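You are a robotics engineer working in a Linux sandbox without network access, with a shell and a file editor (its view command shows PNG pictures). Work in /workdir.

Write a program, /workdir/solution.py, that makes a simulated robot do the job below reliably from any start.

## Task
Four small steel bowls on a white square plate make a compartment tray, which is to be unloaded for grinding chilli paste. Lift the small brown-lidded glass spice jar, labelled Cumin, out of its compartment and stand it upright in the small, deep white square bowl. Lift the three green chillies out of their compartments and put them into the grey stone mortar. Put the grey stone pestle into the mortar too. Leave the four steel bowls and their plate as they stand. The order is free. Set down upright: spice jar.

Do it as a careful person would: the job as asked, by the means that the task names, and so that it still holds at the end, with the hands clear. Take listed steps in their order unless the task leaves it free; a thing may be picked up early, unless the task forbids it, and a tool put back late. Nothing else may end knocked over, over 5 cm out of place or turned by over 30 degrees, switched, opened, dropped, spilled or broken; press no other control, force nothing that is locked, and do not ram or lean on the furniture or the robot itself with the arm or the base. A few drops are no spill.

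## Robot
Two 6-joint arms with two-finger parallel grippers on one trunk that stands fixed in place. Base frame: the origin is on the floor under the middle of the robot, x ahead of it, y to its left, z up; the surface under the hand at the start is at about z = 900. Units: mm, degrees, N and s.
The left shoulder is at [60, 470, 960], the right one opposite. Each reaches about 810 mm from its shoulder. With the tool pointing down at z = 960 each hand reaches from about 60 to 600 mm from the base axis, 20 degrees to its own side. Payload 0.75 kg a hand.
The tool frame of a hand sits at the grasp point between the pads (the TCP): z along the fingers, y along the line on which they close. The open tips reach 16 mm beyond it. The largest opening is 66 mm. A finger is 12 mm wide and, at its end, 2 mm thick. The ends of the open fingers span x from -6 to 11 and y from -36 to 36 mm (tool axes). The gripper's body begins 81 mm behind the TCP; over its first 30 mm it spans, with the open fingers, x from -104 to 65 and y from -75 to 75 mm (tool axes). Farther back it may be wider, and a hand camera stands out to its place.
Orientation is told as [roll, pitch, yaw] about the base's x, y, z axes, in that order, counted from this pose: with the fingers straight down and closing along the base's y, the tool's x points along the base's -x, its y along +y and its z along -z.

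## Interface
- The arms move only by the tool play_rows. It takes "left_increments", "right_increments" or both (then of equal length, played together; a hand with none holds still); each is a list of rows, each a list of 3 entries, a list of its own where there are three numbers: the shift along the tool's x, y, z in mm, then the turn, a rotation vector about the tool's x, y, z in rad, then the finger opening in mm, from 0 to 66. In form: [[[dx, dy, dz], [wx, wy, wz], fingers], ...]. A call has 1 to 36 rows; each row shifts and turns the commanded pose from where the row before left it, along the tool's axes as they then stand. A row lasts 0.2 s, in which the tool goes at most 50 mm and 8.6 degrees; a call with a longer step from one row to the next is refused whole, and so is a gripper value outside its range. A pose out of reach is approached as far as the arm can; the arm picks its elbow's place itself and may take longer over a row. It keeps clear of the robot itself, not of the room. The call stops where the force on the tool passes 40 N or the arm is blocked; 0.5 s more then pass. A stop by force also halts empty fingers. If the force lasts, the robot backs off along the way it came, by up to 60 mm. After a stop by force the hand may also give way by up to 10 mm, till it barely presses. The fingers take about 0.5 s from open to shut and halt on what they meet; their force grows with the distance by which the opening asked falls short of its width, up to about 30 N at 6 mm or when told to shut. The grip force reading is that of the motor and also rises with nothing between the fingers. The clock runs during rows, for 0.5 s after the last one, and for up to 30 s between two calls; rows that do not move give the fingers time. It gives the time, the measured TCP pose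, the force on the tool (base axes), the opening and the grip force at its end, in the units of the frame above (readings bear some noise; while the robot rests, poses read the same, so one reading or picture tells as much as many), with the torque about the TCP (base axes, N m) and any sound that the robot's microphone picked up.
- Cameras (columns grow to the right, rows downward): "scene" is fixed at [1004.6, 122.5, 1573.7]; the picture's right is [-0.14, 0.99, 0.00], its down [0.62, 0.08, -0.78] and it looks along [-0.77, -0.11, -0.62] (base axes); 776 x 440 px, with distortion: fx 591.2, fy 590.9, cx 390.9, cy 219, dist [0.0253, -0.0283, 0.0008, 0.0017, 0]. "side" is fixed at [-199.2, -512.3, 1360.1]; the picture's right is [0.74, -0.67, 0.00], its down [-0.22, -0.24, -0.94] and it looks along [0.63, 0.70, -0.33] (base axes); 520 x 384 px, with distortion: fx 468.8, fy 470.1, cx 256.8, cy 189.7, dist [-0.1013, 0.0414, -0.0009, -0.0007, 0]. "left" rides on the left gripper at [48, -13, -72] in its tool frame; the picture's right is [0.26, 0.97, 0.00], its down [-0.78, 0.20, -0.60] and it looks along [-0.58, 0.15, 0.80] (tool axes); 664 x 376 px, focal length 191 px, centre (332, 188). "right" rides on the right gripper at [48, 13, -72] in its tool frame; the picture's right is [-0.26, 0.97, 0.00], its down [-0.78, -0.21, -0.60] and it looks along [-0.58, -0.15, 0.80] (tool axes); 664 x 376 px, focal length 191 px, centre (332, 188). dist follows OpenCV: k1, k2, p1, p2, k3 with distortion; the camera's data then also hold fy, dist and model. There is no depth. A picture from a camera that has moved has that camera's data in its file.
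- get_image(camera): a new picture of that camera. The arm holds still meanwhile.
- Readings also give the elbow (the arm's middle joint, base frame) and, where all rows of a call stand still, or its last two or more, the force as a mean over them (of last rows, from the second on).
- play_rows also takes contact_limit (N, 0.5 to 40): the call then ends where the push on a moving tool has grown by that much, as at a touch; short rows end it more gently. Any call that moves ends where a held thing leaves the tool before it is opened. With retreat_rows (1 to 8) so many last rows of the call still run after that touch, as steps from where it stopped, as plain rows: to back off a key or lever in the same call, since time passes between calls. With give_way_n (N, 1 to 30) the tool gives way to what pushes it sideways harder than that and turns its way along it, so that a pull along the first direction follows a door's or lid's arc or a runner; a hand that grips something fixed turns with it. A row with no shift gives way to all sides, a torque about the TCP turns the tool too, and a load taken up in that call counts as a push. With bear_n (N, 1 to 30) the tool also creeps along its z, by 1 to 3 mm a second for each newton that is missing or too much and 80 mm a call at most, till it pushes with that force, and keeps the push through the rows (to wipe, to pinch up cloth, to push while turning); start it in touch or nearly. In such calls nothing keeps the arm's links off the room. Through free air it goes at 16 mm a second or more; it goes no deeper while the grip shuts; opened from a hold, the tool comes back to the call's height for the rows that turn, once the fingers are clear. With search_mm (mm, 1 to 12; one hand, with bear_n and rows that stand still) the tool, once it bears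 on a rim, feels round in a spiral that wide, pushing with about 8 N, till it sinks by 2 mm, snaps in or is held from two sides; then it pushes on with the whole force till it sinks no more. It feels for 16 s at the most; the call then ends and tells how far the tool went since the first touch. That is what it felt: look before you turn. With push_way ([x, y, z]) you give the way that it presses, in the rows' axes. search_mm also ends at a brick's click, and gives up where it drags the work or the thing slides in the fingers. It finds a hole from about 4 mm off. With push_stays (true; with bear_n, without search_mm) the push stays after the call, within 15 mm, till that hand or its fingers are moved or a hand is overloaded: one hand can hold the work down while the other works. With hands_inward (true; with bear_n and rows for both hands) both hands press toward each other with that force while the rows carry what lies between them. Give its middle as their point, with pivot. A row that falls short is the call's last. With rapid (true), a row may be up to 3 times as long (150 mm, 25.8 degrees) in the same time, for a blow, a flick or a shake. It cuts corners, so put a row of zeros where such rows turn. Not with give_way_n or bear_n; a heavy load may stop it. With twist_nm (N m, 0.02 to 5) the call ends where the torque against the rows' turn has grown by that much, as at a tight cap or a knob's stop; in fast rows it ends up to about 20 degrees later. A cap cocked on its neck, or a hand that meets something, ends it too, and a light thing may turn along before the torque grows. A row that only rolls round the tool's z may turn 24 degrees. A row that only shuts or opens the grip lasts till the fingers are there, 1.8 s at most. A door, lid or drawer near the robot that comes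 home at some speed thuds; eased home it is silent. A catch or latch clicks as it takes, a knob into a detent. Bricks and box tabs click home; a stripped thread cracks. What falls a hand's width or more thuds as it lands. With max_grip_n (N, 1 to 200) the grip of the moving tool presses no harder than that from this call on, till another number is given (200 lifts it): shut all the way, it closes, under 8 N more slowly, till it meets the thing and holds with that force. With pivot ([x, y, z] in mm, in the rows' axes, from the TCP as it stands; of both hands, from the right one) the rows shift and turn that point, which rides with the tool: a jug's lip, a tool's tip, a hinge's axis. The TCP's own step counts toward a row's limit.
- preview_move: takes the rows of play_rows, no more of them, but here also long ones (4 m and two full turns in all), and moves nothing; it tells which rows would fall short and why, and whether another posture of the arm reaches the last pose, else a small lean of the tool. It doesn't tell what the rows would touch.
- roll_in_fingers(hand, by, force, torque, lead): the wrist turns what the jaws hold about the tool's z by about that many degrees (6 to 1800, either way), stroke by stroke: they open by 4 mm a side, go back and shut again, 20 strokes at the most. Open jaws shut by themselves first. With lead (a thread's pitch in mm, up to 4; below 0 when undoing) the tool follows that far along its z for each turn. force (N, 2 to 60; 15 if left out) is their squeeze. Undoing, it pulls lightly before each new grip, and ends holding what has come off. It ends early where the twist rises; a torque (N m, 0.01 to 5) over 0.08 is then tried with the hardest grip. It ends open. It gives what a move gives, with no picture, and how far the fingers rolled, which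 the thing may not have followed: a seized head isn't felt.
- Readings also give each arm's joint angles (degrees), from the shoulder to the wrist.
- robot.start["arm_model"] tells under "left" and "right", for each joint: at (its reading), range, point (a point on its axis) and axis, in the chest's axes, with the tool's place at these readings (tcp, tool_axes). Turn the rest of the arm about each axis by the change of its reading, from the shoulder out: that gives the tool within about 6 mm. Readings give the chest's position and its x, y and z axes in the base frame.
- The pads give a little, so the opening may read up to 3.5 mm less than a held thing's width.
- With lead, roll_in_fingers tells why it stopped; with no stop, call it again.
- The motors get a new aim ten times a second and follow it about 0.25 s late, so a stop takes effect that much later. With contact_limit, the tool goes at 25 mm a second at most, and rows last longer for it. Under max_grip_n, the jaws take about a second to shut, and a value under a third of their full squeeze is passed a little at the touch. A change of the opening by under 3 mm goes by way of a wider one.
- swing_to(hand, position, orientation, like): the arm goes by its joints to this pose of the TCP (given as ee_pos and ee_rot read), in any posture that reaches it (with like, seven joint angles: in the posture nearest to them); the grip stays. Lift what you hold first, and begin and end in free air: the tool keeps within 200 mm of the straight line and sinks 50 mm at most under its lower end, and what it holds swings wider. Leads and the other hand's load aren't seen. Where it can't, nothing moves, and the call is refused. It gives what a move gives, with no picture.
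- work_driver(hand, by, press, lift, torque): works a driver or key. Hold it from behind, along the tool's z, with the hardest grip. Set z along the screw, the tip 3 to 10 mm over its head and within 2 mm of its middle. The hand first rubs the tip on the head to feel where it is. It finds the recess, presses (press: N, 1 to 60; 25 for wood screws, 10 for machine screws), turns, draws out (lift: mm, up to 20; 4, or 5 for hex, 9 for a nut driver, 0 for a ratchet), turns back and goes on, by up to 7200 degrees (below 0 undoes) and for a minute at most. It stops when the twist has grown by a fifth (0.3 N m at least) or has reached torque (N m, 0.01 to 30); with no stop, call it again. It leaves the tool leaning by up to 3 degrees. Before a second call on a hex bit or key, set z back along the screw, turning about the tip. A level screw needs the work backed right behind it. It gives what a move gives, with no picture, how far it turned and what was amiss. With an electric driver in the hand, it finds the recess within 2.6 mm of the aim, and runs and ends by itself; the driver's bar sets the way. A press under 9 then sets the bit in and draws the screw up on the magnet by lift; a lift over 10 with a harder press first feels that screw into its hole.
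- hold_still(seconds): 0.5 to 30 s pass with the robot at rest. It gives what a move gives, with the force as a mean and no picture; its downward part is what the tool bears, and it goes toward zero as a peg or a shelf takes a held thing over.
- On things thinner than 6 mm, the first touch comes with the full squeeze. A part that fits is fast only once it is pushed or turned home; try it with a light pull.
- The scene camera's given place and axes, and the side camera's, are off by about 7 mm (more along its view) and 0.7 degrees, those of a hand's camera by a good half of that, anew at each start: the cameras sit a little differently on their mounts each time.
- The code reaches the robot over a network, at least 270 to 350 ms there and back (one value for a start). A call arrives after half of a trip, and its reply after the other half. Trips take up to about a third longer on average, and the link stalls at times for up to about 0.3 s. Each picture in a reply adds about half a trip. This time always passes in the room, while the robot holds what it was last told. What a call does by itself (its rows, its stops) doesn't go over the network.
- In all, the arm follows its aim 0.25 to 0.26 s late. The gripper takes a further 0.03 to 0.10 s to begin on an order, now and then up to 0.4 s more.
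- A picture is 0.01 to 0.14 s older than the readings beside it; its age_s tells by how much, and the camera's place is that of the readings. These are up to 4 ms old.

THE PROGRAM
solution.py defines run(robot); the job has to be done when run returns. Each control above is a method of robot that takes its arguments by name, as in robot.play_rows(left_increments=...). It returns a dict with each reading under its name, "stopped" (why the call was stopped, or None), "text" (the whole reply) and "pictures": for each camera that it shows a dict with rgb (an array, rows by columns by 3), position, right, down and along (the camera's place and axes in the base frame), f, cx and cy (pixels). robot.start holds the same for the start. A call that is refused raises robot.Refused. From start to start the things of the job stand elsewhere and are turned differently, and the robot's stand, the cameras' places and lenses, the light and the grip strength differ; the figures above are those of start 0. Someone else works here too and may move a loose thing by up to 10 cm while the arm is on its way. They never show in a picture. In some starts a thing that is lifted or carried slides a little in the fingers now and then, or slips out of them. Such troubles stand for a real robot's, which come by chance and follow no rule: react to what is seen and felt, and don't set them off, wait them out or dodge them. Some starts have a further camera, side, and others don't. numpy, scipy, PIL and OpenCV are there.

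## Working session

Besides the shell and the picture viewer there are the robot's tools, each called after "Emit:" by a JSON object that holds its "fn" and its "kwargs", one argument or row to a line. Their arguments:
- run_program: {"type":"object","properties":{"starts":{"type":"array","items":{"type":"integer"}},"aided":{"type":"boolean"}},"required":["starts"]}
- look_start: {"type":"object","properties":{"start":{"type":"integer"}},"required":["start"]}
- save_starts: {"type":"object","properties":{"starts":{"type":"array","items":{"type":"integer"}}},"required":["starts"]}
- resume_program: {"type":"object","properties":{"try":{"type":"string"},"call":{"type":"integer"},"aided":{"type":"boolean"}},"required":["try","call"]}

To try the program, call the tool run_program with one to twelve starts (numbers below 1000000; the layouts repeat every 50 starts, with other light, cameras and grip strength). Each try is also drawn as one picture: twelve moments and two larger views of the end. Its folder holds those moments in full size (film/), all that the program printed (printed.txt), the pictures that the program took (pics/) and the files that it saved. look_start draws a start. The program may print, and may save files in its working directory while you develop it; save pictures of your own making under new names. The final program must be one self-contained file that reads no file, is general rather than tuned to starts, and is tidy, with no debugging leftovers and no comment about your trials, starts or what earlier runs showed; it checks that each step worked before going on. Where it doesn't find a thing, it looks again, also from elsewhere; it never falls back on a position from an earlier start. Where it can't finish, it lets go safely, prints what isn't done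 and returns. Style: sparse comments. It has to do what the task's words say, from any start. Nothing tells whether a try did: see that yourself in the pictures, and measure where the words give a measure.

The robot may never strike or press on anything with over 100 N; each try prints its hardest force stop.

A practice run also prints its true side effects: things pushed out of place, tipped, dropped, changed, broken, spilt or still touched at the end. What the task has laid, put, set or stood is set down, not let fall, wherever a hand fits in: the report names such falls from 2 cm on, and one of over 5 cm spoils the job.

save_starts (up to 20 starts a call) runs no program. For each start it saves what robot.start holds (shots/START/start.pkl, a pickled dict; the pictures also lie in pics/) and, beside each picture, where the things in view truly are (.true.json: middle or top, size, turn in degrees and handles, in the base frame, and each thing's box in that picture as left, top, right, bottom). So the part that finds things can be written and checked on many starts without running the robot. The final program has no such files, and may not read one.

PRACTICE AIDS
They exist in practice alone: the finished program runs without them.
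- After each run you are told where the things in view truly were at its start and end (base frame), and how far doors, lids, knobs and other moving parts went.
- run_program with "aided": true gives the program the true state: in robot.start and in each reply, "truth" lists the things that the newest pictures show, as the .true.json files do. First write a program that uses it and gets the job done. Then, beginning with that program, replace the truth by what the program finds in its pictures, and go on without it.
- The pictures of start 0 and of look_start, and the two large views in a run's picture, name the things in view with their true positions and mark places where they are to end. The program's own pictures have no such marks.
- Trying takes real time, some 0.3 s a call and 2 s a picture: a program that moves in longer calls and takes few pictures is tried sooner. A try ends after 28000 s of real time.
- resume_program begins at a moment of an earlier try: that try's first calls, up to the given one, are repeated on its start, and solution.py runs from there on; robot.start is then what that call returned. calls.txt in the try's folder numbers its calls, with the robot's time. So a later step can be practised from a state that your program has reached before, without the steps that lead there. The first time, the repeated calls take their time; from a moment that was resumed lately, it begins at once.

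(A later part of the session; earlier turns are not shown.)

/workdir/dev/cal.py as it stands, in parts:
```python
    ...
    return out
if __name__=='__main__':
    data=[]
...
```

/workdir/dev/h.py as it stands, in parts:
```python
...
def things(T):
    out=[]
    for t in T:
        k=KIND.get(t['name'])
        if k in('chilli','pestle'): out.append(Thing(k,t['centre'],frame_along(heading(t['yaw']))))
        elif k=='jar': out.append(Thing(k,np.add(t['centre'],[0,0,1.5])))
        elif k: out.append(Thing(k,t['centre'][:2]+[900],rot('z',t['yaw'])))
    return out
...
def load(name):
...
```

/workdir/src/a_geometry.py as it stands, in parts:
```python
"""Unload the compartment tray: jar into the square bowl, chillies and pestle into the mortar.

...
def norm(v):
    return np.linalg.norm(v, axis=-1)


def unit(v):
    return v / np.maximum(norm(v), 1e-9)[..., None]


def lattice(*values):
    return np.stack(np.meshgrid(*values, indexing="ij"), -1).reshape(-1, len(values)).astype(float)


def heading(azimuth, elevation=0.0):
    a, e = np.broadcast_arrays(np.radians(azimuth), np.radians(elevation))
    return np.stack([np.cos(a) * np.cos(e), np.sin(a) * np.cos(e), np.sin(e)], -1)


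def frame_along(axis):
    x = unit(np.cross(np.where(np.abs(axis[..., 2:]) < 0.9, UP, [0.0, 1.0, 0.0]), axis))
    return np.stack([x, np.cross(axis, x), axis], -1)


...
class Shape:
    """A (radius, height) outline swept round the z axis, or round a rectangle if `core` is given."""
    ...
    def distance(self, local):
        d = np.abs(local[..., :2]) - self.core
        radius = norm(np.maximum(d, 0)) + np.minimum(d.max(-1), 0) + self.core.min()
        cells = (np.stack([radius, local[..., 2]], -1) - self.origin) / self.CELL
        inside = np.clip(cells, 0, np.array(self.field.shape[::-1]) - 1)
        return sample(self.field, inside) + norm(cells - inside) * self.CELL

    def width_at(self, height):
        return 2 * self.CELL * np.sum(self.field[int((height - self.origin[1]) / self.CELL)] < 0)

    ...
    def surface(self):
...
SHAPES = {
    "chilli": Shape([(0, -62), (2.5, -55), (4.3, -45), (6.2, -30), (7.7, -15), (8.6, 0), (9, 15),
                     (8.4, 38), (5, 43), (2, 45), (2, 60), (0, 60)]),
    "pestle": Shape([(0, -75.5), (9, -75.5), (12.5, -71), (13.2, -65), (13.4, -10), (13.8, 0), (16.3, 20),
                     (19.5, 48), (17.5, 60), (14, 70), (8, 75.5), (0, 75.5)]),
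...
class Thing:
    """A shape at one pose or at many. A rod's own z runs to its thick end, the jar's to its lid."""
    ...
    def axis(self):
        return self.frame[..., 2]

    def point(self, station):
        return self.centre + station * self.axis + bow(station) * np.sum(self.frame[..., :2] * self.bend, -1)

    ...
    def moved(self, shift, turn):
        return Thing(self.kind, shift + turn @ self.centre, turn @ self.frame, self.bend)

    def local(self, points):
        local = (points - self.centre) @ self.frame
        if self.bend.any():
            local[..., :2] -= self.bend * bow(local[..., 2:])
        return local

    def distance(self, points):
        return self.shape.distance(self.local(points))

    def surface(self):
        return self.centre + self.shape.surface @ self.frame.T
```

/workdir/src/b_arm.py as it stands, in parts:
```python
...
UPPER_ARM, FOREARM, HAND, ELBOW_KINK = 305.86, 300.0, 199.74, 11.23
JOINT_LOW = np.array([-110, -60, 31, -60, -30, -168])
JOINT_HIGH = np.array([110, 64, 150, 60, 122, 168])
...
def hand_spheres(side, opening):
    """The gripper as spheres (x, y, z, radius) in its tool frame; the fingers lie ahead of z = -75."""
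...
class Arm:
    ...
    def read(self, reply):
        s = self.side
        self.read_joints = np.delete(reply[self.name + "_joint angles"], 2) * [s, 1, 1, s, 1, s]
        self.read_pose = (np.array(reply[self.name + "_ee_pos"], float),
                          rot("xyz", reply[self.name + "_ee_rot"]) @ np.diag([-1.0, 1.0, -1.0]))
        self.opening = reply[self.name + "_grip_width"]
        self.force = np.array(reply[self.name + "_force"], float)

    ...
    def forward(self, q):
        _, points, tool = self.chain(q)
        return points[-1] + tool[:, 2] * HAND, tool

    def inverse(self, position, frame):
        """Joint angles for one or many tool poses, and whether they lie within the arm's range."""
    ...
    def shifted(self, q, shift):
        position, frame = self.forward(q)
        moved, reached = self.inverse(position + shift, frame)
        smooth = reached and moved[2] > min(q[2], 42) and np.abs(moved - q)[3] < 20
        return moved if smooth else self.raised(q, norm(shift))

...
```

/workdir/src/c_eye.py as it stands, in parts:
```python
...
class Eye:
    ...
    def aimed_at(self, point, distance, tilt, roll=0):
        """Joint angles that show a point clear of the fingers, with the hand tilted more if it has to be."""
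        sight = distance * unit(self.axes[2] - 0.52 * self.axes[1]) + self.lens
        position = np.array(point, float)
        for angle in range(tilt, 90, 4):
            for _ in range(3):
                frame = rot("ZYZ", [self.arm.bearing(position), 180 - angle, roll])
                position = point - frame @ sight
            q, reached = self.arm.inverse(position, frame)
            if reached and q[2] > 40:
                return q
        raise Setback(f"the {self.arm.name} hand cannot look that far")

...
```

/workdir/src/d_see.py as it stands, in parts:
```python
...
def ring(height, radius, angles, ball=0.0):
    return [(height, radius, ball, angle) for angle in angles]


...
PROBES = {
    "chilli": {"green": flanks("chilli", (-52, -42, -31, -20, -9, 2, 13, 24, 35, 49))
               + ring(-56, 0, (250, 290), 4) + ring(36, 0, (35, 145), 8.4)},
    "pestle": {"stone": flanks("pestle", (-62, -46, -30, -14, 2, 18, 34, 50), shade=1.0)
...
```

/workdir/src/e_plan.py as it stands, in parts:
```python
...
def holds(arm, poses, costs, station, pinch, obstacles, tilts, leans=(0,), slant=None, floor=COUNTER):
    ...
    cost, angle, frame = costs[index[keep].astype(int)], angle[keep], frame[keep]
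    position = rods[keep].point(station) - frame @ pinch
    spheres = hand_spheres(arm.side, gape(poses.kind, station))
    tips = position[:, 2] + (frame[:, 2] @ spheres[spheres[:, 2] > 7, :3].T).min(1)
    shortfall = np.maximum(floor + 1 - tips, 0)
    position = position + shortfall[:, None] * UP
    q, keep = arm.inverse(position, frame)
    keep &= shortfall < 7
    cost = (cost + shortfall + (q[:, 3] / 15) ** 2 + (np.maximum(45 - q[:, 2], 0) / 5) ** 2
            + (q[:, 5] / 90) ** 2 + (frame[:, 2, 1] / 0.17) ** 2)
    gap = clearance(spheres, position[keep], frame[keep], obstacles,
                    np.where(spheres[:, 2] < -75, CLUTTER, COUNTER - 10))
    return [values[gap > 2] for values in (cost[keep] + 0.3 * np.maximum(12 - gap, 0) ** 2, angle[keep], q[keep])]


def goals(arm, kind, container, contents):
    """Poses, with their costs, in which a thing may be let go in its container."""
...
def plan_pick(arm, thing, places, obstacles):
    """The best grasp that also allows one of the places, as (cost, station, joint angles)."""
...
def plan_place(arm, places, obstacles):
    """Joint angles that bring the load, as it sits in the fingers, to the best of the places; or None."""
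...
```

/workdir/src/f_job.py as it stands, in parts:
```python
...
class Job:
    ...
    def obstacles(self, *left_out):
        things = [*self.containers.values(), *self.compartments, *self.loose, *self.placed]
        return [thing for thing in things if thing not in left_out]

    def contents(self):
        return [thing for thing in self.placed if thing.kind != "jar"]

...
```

View /workdir/dev/g1.png

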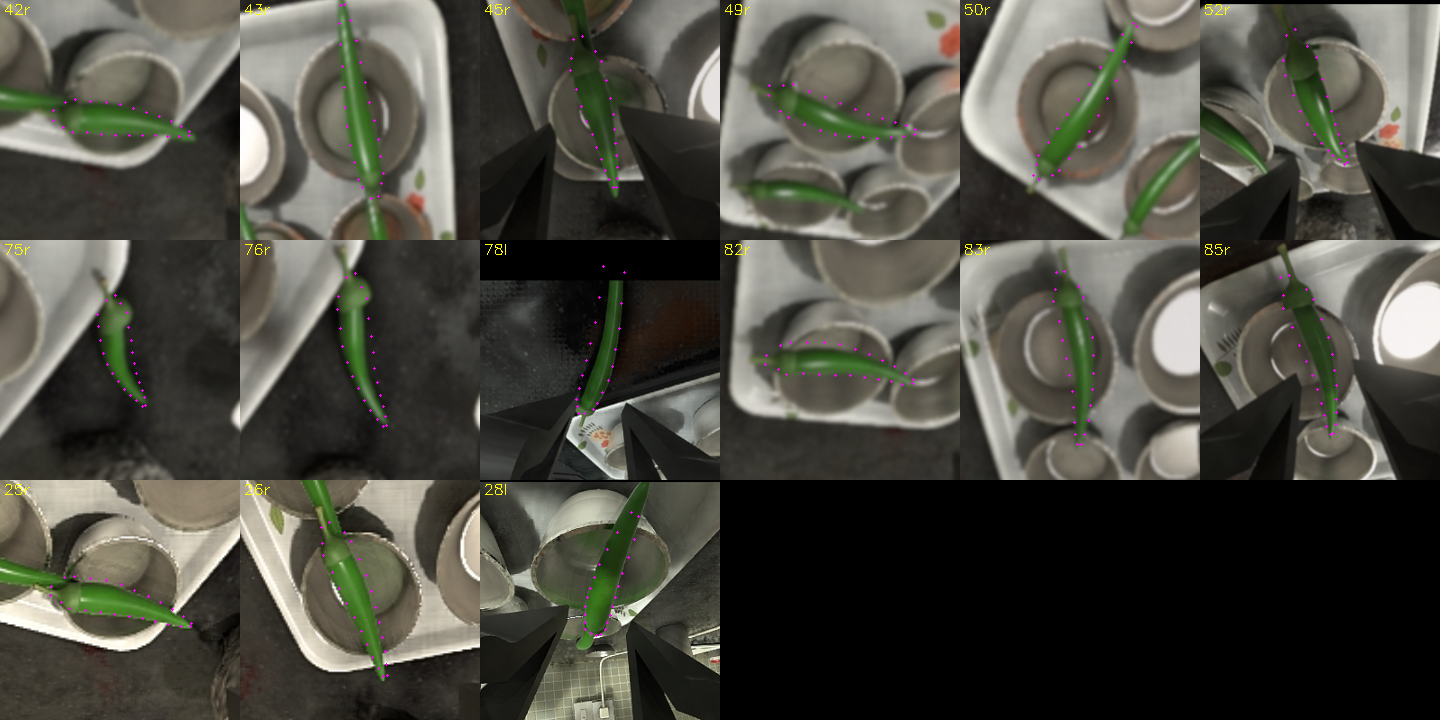

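```bash
cd /workdir && python3 - <<'EOF'
import pickle,json,glob,numpy as np
for s in range(20):
    d=pickle.load(open(f'/workdir/shots/{s}/start.pkl','rb')); p=d['pictures']['scene']
    T=json.load(open(glob.glob(f'/workdir/shots/{s}/pics/*scene*true.json')[0]))
    T=T if isinstance(T,list) else T['things']
    A={}
    for f in glob.glob(f'/workdir/shots/{s}/pics/*true.json'):
        U=json.load(open(f)); U=U if isinstance(U,list) else U['things']
        for t in U: A[t['name']]=t
    g=lambda n:tuple(int(x) for x in A[n]['centre'][:2]) if n in A else None
    print(s,np.round(p['position']).astype(int),int(p['f']),p['rgb'].shape[1],''.join(t['name'][0] if t['name']!='square bowl' else 'B' for t in T if t['name'] in('square bowl','mortar','chilli','pestle','spice jar')),g('spice jar'),g('square bowl'),g('mortar'),g('pestle'))
EOF
```

```text
0 [1005  122 1574] 591 776 sBcmccp (403, -73) (326, 71) (521, 117) (371, 267)
1 [ 736  600 1726] 591 776 sBcmccp (403, -123) (310, 94) (504, 59) (382, 271)
2 [-345  903 1802] 591 776 sBcmccp (403, -123) (313, 63) (492, 60) (405, 297)
3 [ -24 -529 1607] 555 776 sBcmccp (403, -123) (336, 57) (519, 38) (397, 273)
4 [-291  945 1776] 591 776 sBcmccp (403, -123) (312, 70) (518, 30) (371, 224)
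5 [-122   -7 1501] 378 776 sBcmccp (403, -123) (307, 97) (512, 40) (419, 296)
6 [ 974  862 1842] 591 776 sBcmccp (403, -123) (324, 28) (496, 78) (388, 295)
7 [ -98  789 2066] 591 776 sBcmccp (403, -123) (345, 50) (486, 87) (327, 201)
8 [ 596  573 1839] 591 776 sBcmccp (453, -123) (376, 69) (540, 50) (454, 229)
9 [ 871  539 1711] 591 776 sBcmccp (453, -123) (373, 87) (564, 64) (417, 245)
10 [ 610  454 1782] 591 776 sBcmccp (453, -73) (370, 92) (538, 105) (441, 277)
11 [-120  -26 1509] 321 776 sBcmccp (453, -173) (380, 12) (553, -1) (472, 200)
12 [  24 -629 1569] 553 776 sBcmccp (453, -173) (385, 31) (556, 12) (399, 213)
13 [-124  -10 1498] 377 776 sBcmccp (403, -73) (345, 100) (500, 114) (436, 291)
14 [ 778  598 1700] 580 776 sBcmccp (403, -123) (349, 40) (513, 28) (443, 334)
15 [ 548  675 1753] 591 776 sBcmccp (403, -123) (327, 31) (515, 74) (324, 221)
16 [-122   12 1502] 344 776 sBcmccp (453, -73) (376, 117) (553, 117) (463, 314)
17 [-128    4 1492] 377 776 sBcmccp (403, -73) (319, 139) (506, 130) (407, 334)
18 [-201 -225 1828] 591 776 sBcmccp (403, -223) (318, -38) (517, -75) (415, 170)
19 [ -48 -612 1633] 563 776 sBcmccp (403, -223) (356, -64) (507, -50) (374, 218)
```

```bash
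cd /workdir && python3 - <<'EOF'
s=open('src/a_geometry.py').read()
a=s.index('    "chilli": Shape('); b=s.index('    "pestle": Shape(')
s=s[:a]+'''    "chilli": Shape([(0, -61), (2.2, -57), (4, -45), (5.7, -30), (6.9, -15), (7.6, 0), (7.8, 15),
                     (7.8, 34), (5, 41), (2, 45), (2, 62), (0, 62)]),
'''+s[b:]
open('src/a_geometry.py','w').write(s)
s=open('src/d_see.py').read()
s=s.replace("(-52, -42, -31, -20, -9, 2, 13, 24, 35, 49))","(-52, -42, -31, -20, -9, 2, 13, 23, 33, 48))").replace("ring(-56, 0, (250, 290), 4) + ring(36, 0, (35, 145), 8.4)","ring(-56, 0, (250, 290), 3) + ring(35, 0, (40, 140), 7.5)")
open('src/d_see.py','w').write(s)
s=open('src/b_arm.py').read()
s=s.replace("JOINT_LOW = np.array([-110, -60, 31, -60, -30, -168])","JOINT_LOW = np.array([-110, -60, 45, -60, -30, -168])  # with a straighter elbow, friction reads as a collision")
s=s.replace("smooth = reached and moved[2] > min(q[2], 42) and","smooth = reached and moved[2] > min(q[2], 54) and")
open('src/b_arm.py','w').write(s)
s=open('src/c_eye.py').read()
s=s.replace("if reached and q[2] > 40:","if reached and q[2] > 58:")
open('src/c_eye.py','w').write(s)
s=open('src/e_plan.py').read()
s=s.replace("(q[:, 3] / 15) ** 2 + (np.maximum(45 - q[:, 2], 0) / 5) ** 2","(q[:, 3] / 20) ** 2 + (np.maximum(60 - q[:, 2], 0) / 5) ** 2")
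open('src/e_plan.py','w').write(s)
EOF
cat > dev/p1.py <<'EOF'
from h import *
np.set_printoptions(precision=0)
def layout(s):
    d=pickle.load(open(f'/workdir/shots/{s}/start.pkl','rb'))
    T=json.load(open(glob.glob(f'/workdir/shots/{s}/pics/*scene*true.json')[0])); T=T if isinstance(T,list) else T['things']
    J=Job(types.SimpleNamespace(start=d)); W=things(T)
    J.containers={t.kind:t for t in W if t.kind not in COUNT}; J.loose=[t for t in W if t.kind in COUNT]
    J.compartments=[Thing('compartment',[*t.centre[:2],900]) for t in J.loose if t.kind!='pestle']
    return J
if __name__=='__main__':
  for s in map(int,sys.argv[1:]):
    J=layout(s); out='%d'%s
    for t in sorted(J.loose,key=lambda t:(list(COUNT).index(t.kind),-t.centre[1].round(-1),-t.centre[0])):
        obs=J.obstacles(t,*J.contents()); J.loose.remove(t)
        c,st,q,a=min([(*plan_pick(a,t,J.goals(a,t.kind),obs),a) for a in J.arms],key=lambda p:p[0])
        if q is None: out+=' |%s NONE'%t.kind[0]; continue
        p,f=a.forward(q); a.load=t.moved(-f.T@p,f.T); r=plan_place(a,J.goals(a,t.kind),obs)
        if r is None: out+=' |%s NOPLACE'%t.kind[0]; continue
        u=a.load.moved(*a.forward(r)); J.placed.append(u)
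        out+=' |%s%s %d s%d e%d tw%d>e%d t%d sl%d z%d'%(t.kind[0],a.name[0].upper(),c,st,q[2],q[3],r[2],180-r[[1,2,4]].sum(),np.degrees(np.arcsin(abs(u.axis[2]))),u.centre[2]) if t.kind!='jar' else ' j%s %d'%(a.name[0].upper(),c)
    print(out)
EOF
export OMP_NUM_THREADS=1 OPENBLAS_NUM_THREADS=1; python3 dev/p1.py 0 1 3 7 8 9 10 11 12 13 15 16 17 18 19
```

```text
0 jR 4 |cL 41 s-20 e49 tw-30>e57 t25 sl67 z977 |cR 34 s-10 e52 tw-6>e52 t71 sl75 z994 |cR 27 s-20 e58 tw-10>e76 t86 sl75 z994 |pL 20 s-30 e96 tw5>e93 t63 sl70 z999
1 jR 5 |cR 29 s-20 e49 tw-12>e66 t63 sl66 z977 |cR 22 s-20 e56 tw-11>e56 t55 sl67 z977 |cR 28 s-20 e71 tw-10>e94 t86 sl75 z994 |pL 24 s-30 e103 tw6>e78 t57 sl61 z996
3 jR 4 |cR 29 s-20 e49 tw-12>e68 t63 sl66 z977 |cR 21 s-20 e56 tw-11>e59 t55 sl67 z977 |cR 28 s-20 e71 tw-10>e95 t86 sl75 z994 |pL 26 s-30 e111 tw0>e74 t61 sl61 z996
7 jR 5 |cR 29 s-20 e49 tw-12>e62 t63 sl66 z977 |cR 22 s-20 e56 tw-11>e51 t55 sl67 z977 |cR 29 s-20 e68 tw-21>e87 t76 sl74 z994 |pL 21 s-30 e102 tw-6>e92 t63 sl70 z999
8 jL 5 |cR 46 s-10 e48 tw0>e63 t69 sl59 z989 |cR 28 s-20 e55 tw-13>e54 t59 sl65 z977 |cR 29 s-20 e61 tw-16>e88 t84 sl75 z994 |pL 21 s-30 e77 tw-6>e78 t65 sl70 z999
9 jR 4 |cR 52 s-10 e48 tw0>e50 t69 sl59 z989 |cR 32 s-20 e55 tw-13>e56 t69 sl75 z986 |cR 29 s-20 e61 tw-16>e80 t84 sl75 z994 |pL 13 s-30 e87 tw0>e70 t63 sl62 z995
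10 jL 4 |c NONE |cR 41 s-20 e50 tw-6>e55 t80 sl75 z994 |cR 32 s-10 e61 tw-5>e49 t69 sl75 z994 |pL 10 s-30 e85 tw0>e85 t63 sl62 z995
11 jR 5 |cR 30 s-20 e51 tw-13>e61 t57 sl60 z973 |cR 23 s-20 e59 tw-12>e63 t57 sl66 z977 |cR 26 s-20 e70 tw-11>e71 t59 sl73 z986 |pL 27 s-30 e81 tw6>e62 t65 sl70 z999
12 jR 4 |cR 29 s-20 e51 tw-13>e66 t63 sl66 z977 |cR 24 s-20 e59 tw-12>e59 t57 sl66 z977 |cR 28 s-20 e71 tw-16>e93 t84 sl75 z994 |pL 25 s-30 e110 tw-8>e60 t61 sl70 z999
13 jL 5 |cL 43 s-10 e51 tw-33>e60 t21 sl66 z977 |cR 29 s-20 e55 tw-12>e50 t67 sl74 z979 |cR 27 s-20 e58 tw-10>e81 t86 sl75 z994 |pL 20 s-30 e90 tw0>e113 t82 sl80 z1001
15 jR 4 |cR 30 s-20 e49 tw-12>e58 t63 sl66 z977 |cR 22 s-20 e56 tw-11>e59 t61 sl73 z979 |cR 28 s-20 e71 tw-10>e88 t86 sl75 z994 |pL 15 s-30 e101 tw0>e83 t61 sl61 z996
16 jL 4 |c NONE |cR 49 s-20 e50 tw-6>e51 t80 sl75 z994 |cR 32 s-20 e52 tw-17>e70 t88 sl74 z994 |pL 0 s-30 e85 tw-6>e83 t63 sl70 z999
17 jL 5 |cL 39 s-20 e52 tw-42>e62 t23 sl72 z979 |cR 35 s-10 e52 tw-6>e52 t71 sl75 z994 |cR 27 s-20 e58 tw-10>e76 t86 sl75 z994 |pL 3 s-30 e94 tw0>e101 t68 sl71 z999
18 jR 5 |cR 12 s-10 e54 tw-11>e77 t45 sl59 z974 |cR 23 s-20 e69 tw-11>e93 t61 sl73 z986 |cR 23 s-20 e95 tw-11>e93 t61 sl73 z986 |pL 21 s-30 e65 tw5>e61 t73 sl80 z1001
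19 jR 5 |cR 12 s-10 e59 tw-17>e70 t41 sl58 z974 |cR 23 s-20 e69 tw-11>e90 t61 sl73 z986 |cR 23 s-20 e94 tw-11>e90 t61 sl73 z986 |pL 20 s-30 e105 tw-6>e60 t65 sl70 z999
```

```bash
cd /workdir && cat > src/e_plan.py <<'EOF'


# ---------------------------------------------------------------- planning

CLUTTER = COUNTER + 40  # low dishes may stand anywhere, so only fingers go beneath this height
STATIONS = {"chilli": (-10, -20, 5, 20, -32), "pestle": (-18, -32), "jar": (12, 0, 42)}
PINCH = {"chilli": (2.0, 0.0, 5.0), "pestle": (2.0, 0.0, 2.0), "jar": (2.0, 0.0, 3.0)}
CONTAINER = {"jar": "bowl", "chilli": "mortar", "pestle": "mortar"}


def clearance(spheres, positions, frames, obstacles, floor):
    """The least gap between the hand, at each of the given tool poses, and its surroundings."""
    points = positions[:, None] + spheres[:, :3] @ frames.transpose(0, 2, 1)
    gaps = points[..., 2] - floor
    for thing in obstacles:
        near = np.all(np.abs(points - thing.centre) < max(thing.shape.radius, thing.shape.high) + 55, -1)
        gaps[near] = np.minimum(gaps[near], thing.distance(points[near]))
    return (gaps - spheres[:, 3]).min(1)


def gape(kind, station):
    return min(OPEN, SHAPES[kind].width_at(station) + (20 if kind == "chilli" else 24))


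def holds(arm, poses, costs, station, pinch, obstacles, tilts, leans=(0,), slant=None, floor=COUNTER):
    """All sound ways to hold a rod at the given poses, with its `station` at the tool point `pinch`.

    Returns their costs, slants and joint angles. The slant is the angle from the tool's x to the rod's axis.
    """
    index, tilt, lean, flip = lattice(np.arange(len(costs)), tilts, leans, (-1, 1)).T
    rods = poses[index.astype(int)]
    bearing = arm.bearing(rods.point(station))
    z = unit(heading(bearing, tilt - 90) + np.tan(np.radians(lean))[:, None] * heading(bearing + 90))
    y = flip[:, None] * unit(np.cross(z, rods.axis) + 1e-6 * heading(bearing + 90))
    frame = np.stack([np.cross(y, z), y, z], -1)
    along = np.einsum("ni,nij->nj", rods.axis, frame)
    angle = np.degrees(np.arctan2(along[:, 2], along[:, 0]))
    keep = np.abs(along[:, 2]) < 0.87 if slant is None else np.abs((angle - slant + 180) % 360 - 180) < 2
    if not keep.any():
        return np.zeros(0), np.zeros(0), np.zeros((0, 6))
    cost, angle, frame = costs[index[keep].astype(int)], angle[keep], frame[keep]
    position = rods[keep].point(station) - frame @ pinch
    spheres = hand_spheres(arm.side, gape(poses.kind, station))
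    tips = position[:, 2] + (frame[:, 2] @ spheres[spheres[:, 2] > 7, :3].T).min(1)
    shortfall = np.maximum(floor + 1 - tips, 0)
    position = position + shortfall[:, None] * UP
    q, keep = arm.inverse(position, frame)
    keep &= shortfall < 8
    cost = (cost + shortfall + (q[:, 3] / 20) ** 2 + (np.maximum(60 - q[:, 2], 0) / 5) ** 2
            + (q[:, 5] / 90) ** 2 + (frame[:, 2, 1] / 0.22) ** 2)
    floors = np.where(spheres[:, 2] < -75, CLUTTER, COUNTER - 12)
    gap, chilli_gap = (clearance(spheres, position[keep], frame[keep],
                                 [thing for thing in obstacles if (thing.kind == "chilli") == light], floors)
                       for light in (False, True))
    cost = cost[keep] + 0.3 * np.maximum(12 - gap, 0) ** 2 + 0.08 * np.maximum(8 - chilli_gap, 0) ** 2
    return [values[gap > 0] for values in (cost, angle[keep], q[keep])]


def goals(arm, kind, container, contents):
    """Poses, with their costs, in which a thing may be let go in its container."""
    if kind == "jar":
        shifts = lattice((0, -6, 6), (0, -6, 6), [51.0])
        return (Thing(kind, container.centre + shifts @ container.frame.T, [np.eye(3)] * len(shifts)),
                2 * norm(shifts[:, :2]))
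    slopes, ends, rest = ((53, 60, 67, 75), (60, -60), 22) if kind == "chilli" else ((48, 56, 64, 74, 85), [56], 46)
    slope, end, swing, ahead, aside, lift = lattice(slopes, ends, (-60, -30, 0, 30, 60, 180), (-14, 0, 14),
                                                    (-14, 0, 14), (0, 7, 15)).T
    azimuth = arm.bearing(container.centre) + swing
    down = heading(azimuth, -slope)
    feet = ahead[:, None] * heading(azimuth) + aside[:, None] * heading(azimuth + 90) + (rest + lift)[:, None] * UP
    poses = Thing(kind, container.centre + feet - np.abs(end)[:, None] * down,
                  frame_along(np.sign(end)[:, None] * down))
    stations = np.arange(-50, 51, 10)
    points = np.array([poses.point(s) for s in stations])
    girth = np.array([[SHAPES[kind].width_at(s) / 2] for s in stations])
    rim_gap = np.where(points[..., 2] > COUNTER + 65, container.distance(points) - girth, 50).min(0)
    costs = 0.8 * lift + np.where(rim_gap > 2, (rim_gap - 2) / 8, (2 - rim_gap) / 1.5) ** 2 + 12 * (end < 0)
    for other in contents:
        costs += (np.maximum(girth - other.distance(points), 0).max(0) / 7) ** 2
    best = np.concatenate([np.argsort(np.where((end == e) & (slope == s), costs, np.inf))[:40]
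                           for e, s in product(ends, slopes)])
    return poses[best], costs[best]


def resting_places(kind, obstacles):
    """For each of twelve directions: a pose, with its cost, lying on the free counter between the arms."""
    x, y, azimuth = lattice(range(270, 451, 30), range(-120, 241, 30), range(0, 360, 30)).T
    poses = Thing(kind, np.c_[x, y, 0 * x + COUNTER + SHAPES[kind].radius - 2], frame_along(heading(azimuth)))
    points = np.array([poses.point(s) for s in (-60, 0, 60)])
    room = np.min([thing.distance(points).min(0) - 45 * (thing.kind == "compartment") for thing in obstacles], 0)
    costs = (np.maximum(70 - room, 0) / 8) ** 2 + (y / 100) ** 2
    best = costs.reshape(-1, 12).argmin(0) * 12 + np.arange(12)
    return poses[best], costs[best]


def grasps(arm, thing, station, obstacles):
    floor = max(COUNTER, thing.surface()[:, 2].min() - (12 if thing.centre[2] > COUNTER + 36 else 2))
    cost, slant, q = holds(arm, thing[None], np.zeros(1), station, PINCH[thing.kind], obstacles,
                           np.arange(-42, 80, 4), np.arange(-42, 43, 6), floor=floor)
    return cost + (np.sin(np.radians(slant)) / 0.3) ** 2, slant, q


def plan_pick(arm, thing, places, obstacles):
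    """The best grasp that also allows one of the places, as (cost, station, joint angles)."""
    best = np.inf, None, None
    for rank, station in enumerate(STATIONS[thing.kind]):
        pick_cost, pick_slant, q = grasps(arm, thing, station, obstacles)
        pick_cost += rank * (6 if thing.kind == "jar" else 1.5)
        if pick_cost.min(initial=np.inf) >= best[0]:
            continue
        put_cost, put_slant, _ = holds(arm, *places, station, PINCH[thing.kind], obstacles, np.arange(-10, 92, 4))
        mismatch = np.abs((pick_slant[:, None] - put_slant + 180) % 360 - 180)
        total = np.where(mismatch < 2.5, put_cost, np.inf).min(1, initial=np.inf) + pick_cost
        if total.min() < best[0]:
            best = total.min(), station, q[total.argmin()]
    return best


def plan_place(arm, places, obstacles):
    """Joint angles that bring the load, as it sits in the fingers, to the best of the places; or None."""
    load = arm.load
    station = np.clip((PINCH[load.kind] - load.centre) @ load.axis, -45, 45)
    slant = np.degrees(np.arctan2(load.axis[2], load.axis[0]))
    for give in (0, -4, 4, -8, 8):
        cost, _, q = holds(arm, *places, station, load.centre + station * load.axis, obstacles,
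                           np.arange(-20, 96, 2), slant=slant + give)
        if len(cost):
            return q[(cost + norm(q - arm.joints) / 20).argmin()]
    return None


def is_placed(thing, container):
    if thing.kind == "jar":
        x, y, z = container.local(thing.point(-51))
        return thing.axis[2] > UPRIGHT and max(abs(x), abs(y)) < 32 and z < 16
    lowest = min((container.local(thing.point(s)) for s in (-50, 50)), key=lambda point: point[2])
    return norm(lowest[:2]) < 52 and lowest[2] < 76 and norm(container.local(thing.centre)[:2]) < 52
EOF
export OMP_NUM_THREADS=1 OPENBLAS_NUM_THREADS=1; time python3 dev/p1.py 0 1 8 9 10 11 13 16 17 18
```

```text
0 jL 5 |cL 49 s-10 e49 tw20>e76 t37 sl59 z973 |cR 55 s-32 e53 tw-12>e74 t90 sl75 z986 |cR 37 s-20 e54 tw-16>e72 t78 sl76 z986 |pL 2 s-18 e91 tw5>e87 t57 sl72 z999
1 jR 7 |cR 39 s-10 e46 tw-12>e53 t53 sl59 z974 |cR 29 s-10 e59 tw-17>e58 t57 sl74 z979 |cR 27 s-10 e74 tw-16>e53 t53 sl76 z979 |pL 3 s-18 e103 tw12>e82 t59 sl72 z1000
8 jL 5 |cR 58 s20 e56 tw27>e83 t74 sl76 z986 |cR 48 s-20 e56 tw-19>e57 t65 sl76 z979 |cR 31 s-10 e63 tw-11>e50 t57 sl73 z980 |pL 2 s-18 e79 tw-6>e96 t78 sl84 z1001
9 jR 5 |cR 58 s20 e56 tw27>e75 t74 sl76 z986 |cR 56 s-32 e54 tw-13>e70 t90 sl75 z986 |cR 39 s-20 e71 tw-5>e45 t67 sl74 z980 |pL 2 s-18 e89 tw6>e65 t55 sl62 z996
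10 jL 5 |cL 61 s-32 e48 tw-12>e60 t39 sl76 z979 |cR 58 s20 e60 tw26>e71 t76 sl76 z986 |cR 47 s-20 e54 tw-28>e72 t78 sl75 z986 |pL 1 s-18 e83 tw-5>e81 t55 sl64 z996
11 jR 7 |cR 37 s5 e53 tw13>e47 t46 sl61 z973 |cR 31 s-10 e55 tw-18>e63 t57 sl73 z980 |cR 25 s-10 e73 tw-16>e58 t53 sl74 z979 |pL 3 s-18 e83 tw6>e82 t84 sl85 z1001
13 jL 7 |cR 57 s20 e61 tw21>e78 t78 sl76 z986 |cR 46 s-20 e50 tw-6>e50 t69 sl73 z980 |cR 41 s-20 e54 tw-16>e78 t78 sl76 z986 |pL 3 s-32 e85 tw0>e84 t53 sl55 z992
16 jL 5 |cR 66 s20 e48 tw28>e61 t71 sl75 z986 |cR 58 s20 e60 tw26>e63 t76 sl76 z986 |cR 54 s-32 e67 tw-12>e56 t90 sl75 z986 |pL 1 s-18 e83 tw-5>e79 t55 sl64 z996
17 jL 6 |cL 49 s-10 e49 tw20>e82 t37 sl59 z973 |cR 55 s-32 e53 tw-12>e74 t90 sl75 z986 |cR 37 s-20 e54 tw-16>e72 t78 sl76 z986 |pL 2 s-18 e90 tw-5>e93 t57 sl73 z999
18 jR 7 |cR 11 s-10 e60 tw-17>e72 t42 sl58 z974 |cR 14 s5 e64 tw-16>e59 t30 sl51 z969 |cR 19 s5 e92 tw-15>e59 t30 sl52 z969 |pL 2 s-18 e64 tw5>e71 t80 sl85 z1001
real	0m54.372s
user	0m50.490s
sys	0m3.412s
```

```bash
cd /workdir && sed -i 's/(20 if kind == "chilli" else 24)/(17 if kind == "chilli" else 24)/; s/"chilli": (2.0, 0.0, 5.0)/"chilli": (2.0, 0.0, 6.0)/' src/e_plan.py && cat > dev/p2.py <<'EOF'
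from p1 import *
for s in map(int,sys.argv[1:]):
    J=layout(s); a=J.arms[0]; J.loose=[t for t in J.loose if t.kind!='jar']
    t=max((t for t in J.loose if t.kind=='chilli'),key=lambda t:t.centre[1]); obs=J.obstacles(t)
    B=np.r_[-40:41:10,140:221:10]; print(s,'     ',' '.join('%4d'%b for b in B))
    for st in STATIONS['chilli']:
        for n,(c,sl,q) in(('pick',grasps(a,t,st,obs)),('put ',holds(a,*J.goals(a,'chilli'),st,PINCH['chilli'],obs,np.arange(-10,92,4)))):
            print('%3d'%st,n,' '.join('%4.0f'%c[np.abs((sl-b+180)%360-180)<5].min(initial=np.inf) for b in B))
EOF
export OMP_NUM_THREADS=1 OPENBLAS_NUM_THREADS=1; time python3 dev/p2.py 1 10
```

```text
1        -40  -30  -20  -10    0   10   20   30   40  140  150  160  170  180  190  200  210  220
-10 pick   10    5    3    3    5   13   32  inf  inf  inf   47   34   13    7    5    5    7   14
-10 put   inf  inf  inf  inf   40   17   14   18   41  inf  inf  inf  inf  inf  inf  inf  inf  inf
-20 pick   29   29   23   19   26   33   51  inf  inf  inf  inf   52   35   27   24   29   29   37
-20 put   inf  inf  inf   33   23    7    7    9    9   27   28  inf  inf  inf  inf  inf  inf  inf
  5 pick   12    4    2    1    2    5   10  inf  inf  inf   53   11    6    4    3    3    5   13
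  5 put   inf  inf  inf  inf  inf  inf  inf  inf  inf  inf  inf  inf  inf   55   38   43   36  inf
 20 pick   31   27   17   19   23   27   39   52  inf  inf   52   38   28   20   18   18   27   33
 20 put    42   43  inf  inf  inf  inf  inf  inf  inf  inf  inf  inf   45   28   21   21   21   21
-32 pick   53   51   39   35   39  inf  inf  inf  inf  inf  inf  inf   50   36   39   46  inf   59
-32 put   inf  inf  inf  inf   24    5    1    1    1    8    7   58  inf  inf  inf  inf  inf  inf
10        -40  -30  -20  -10    0   10   20   30   40  140  150  160  170  180  190  200  210  220
-10 pick   11    9    9   18   29   43  inf  inf  inf  inf  inf  inf   45   30   18   10   10   13
-10 put   inf  inf  inf  inf  inf  inf  inf   49   41  inf  inf  inf  inf  inf  inf  inf  inf  inf
-20 pick   34   32   30   38   49  inf  inf  inf  inf  inf  inf  inf  inf   51   39   35   36   43
-20 put   inf  inf  inf  inf   41   33   14    9    9   29   28  inf  inf  inf  inf  inf  inf  inf
  5 pick   15   14   14   16   19   43   66  inf  inf  inf  inf   66   42   22   17   15   14   17
  5 put   inf  inf  inf  inf  inf  inf  inf  inf  inf  inf  inf  inf  inf  inf  inf  inf  inf  inf
 20 pick   33   35   36   39   44   51  inf  inf  inf  inf  inf  inf   52   45   40   37   34   35
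 20 put    44   43  inf  inf  inf  inf  inf  inf  inf  inf  inf  inf  inf   55   47   26   21   21
-32 pick   52   52   40   41   54  inf  inf  inf  inf  inf  inf  inf  inf   55   46   47  inf   59
-32 put   inf  inf  inf  inf   52    6    1    1    1    9    7   58  inf  inf  inf  inf  inf  inf
real	0m3.394s
user	0m2.914s
sys	0m0.329s
```

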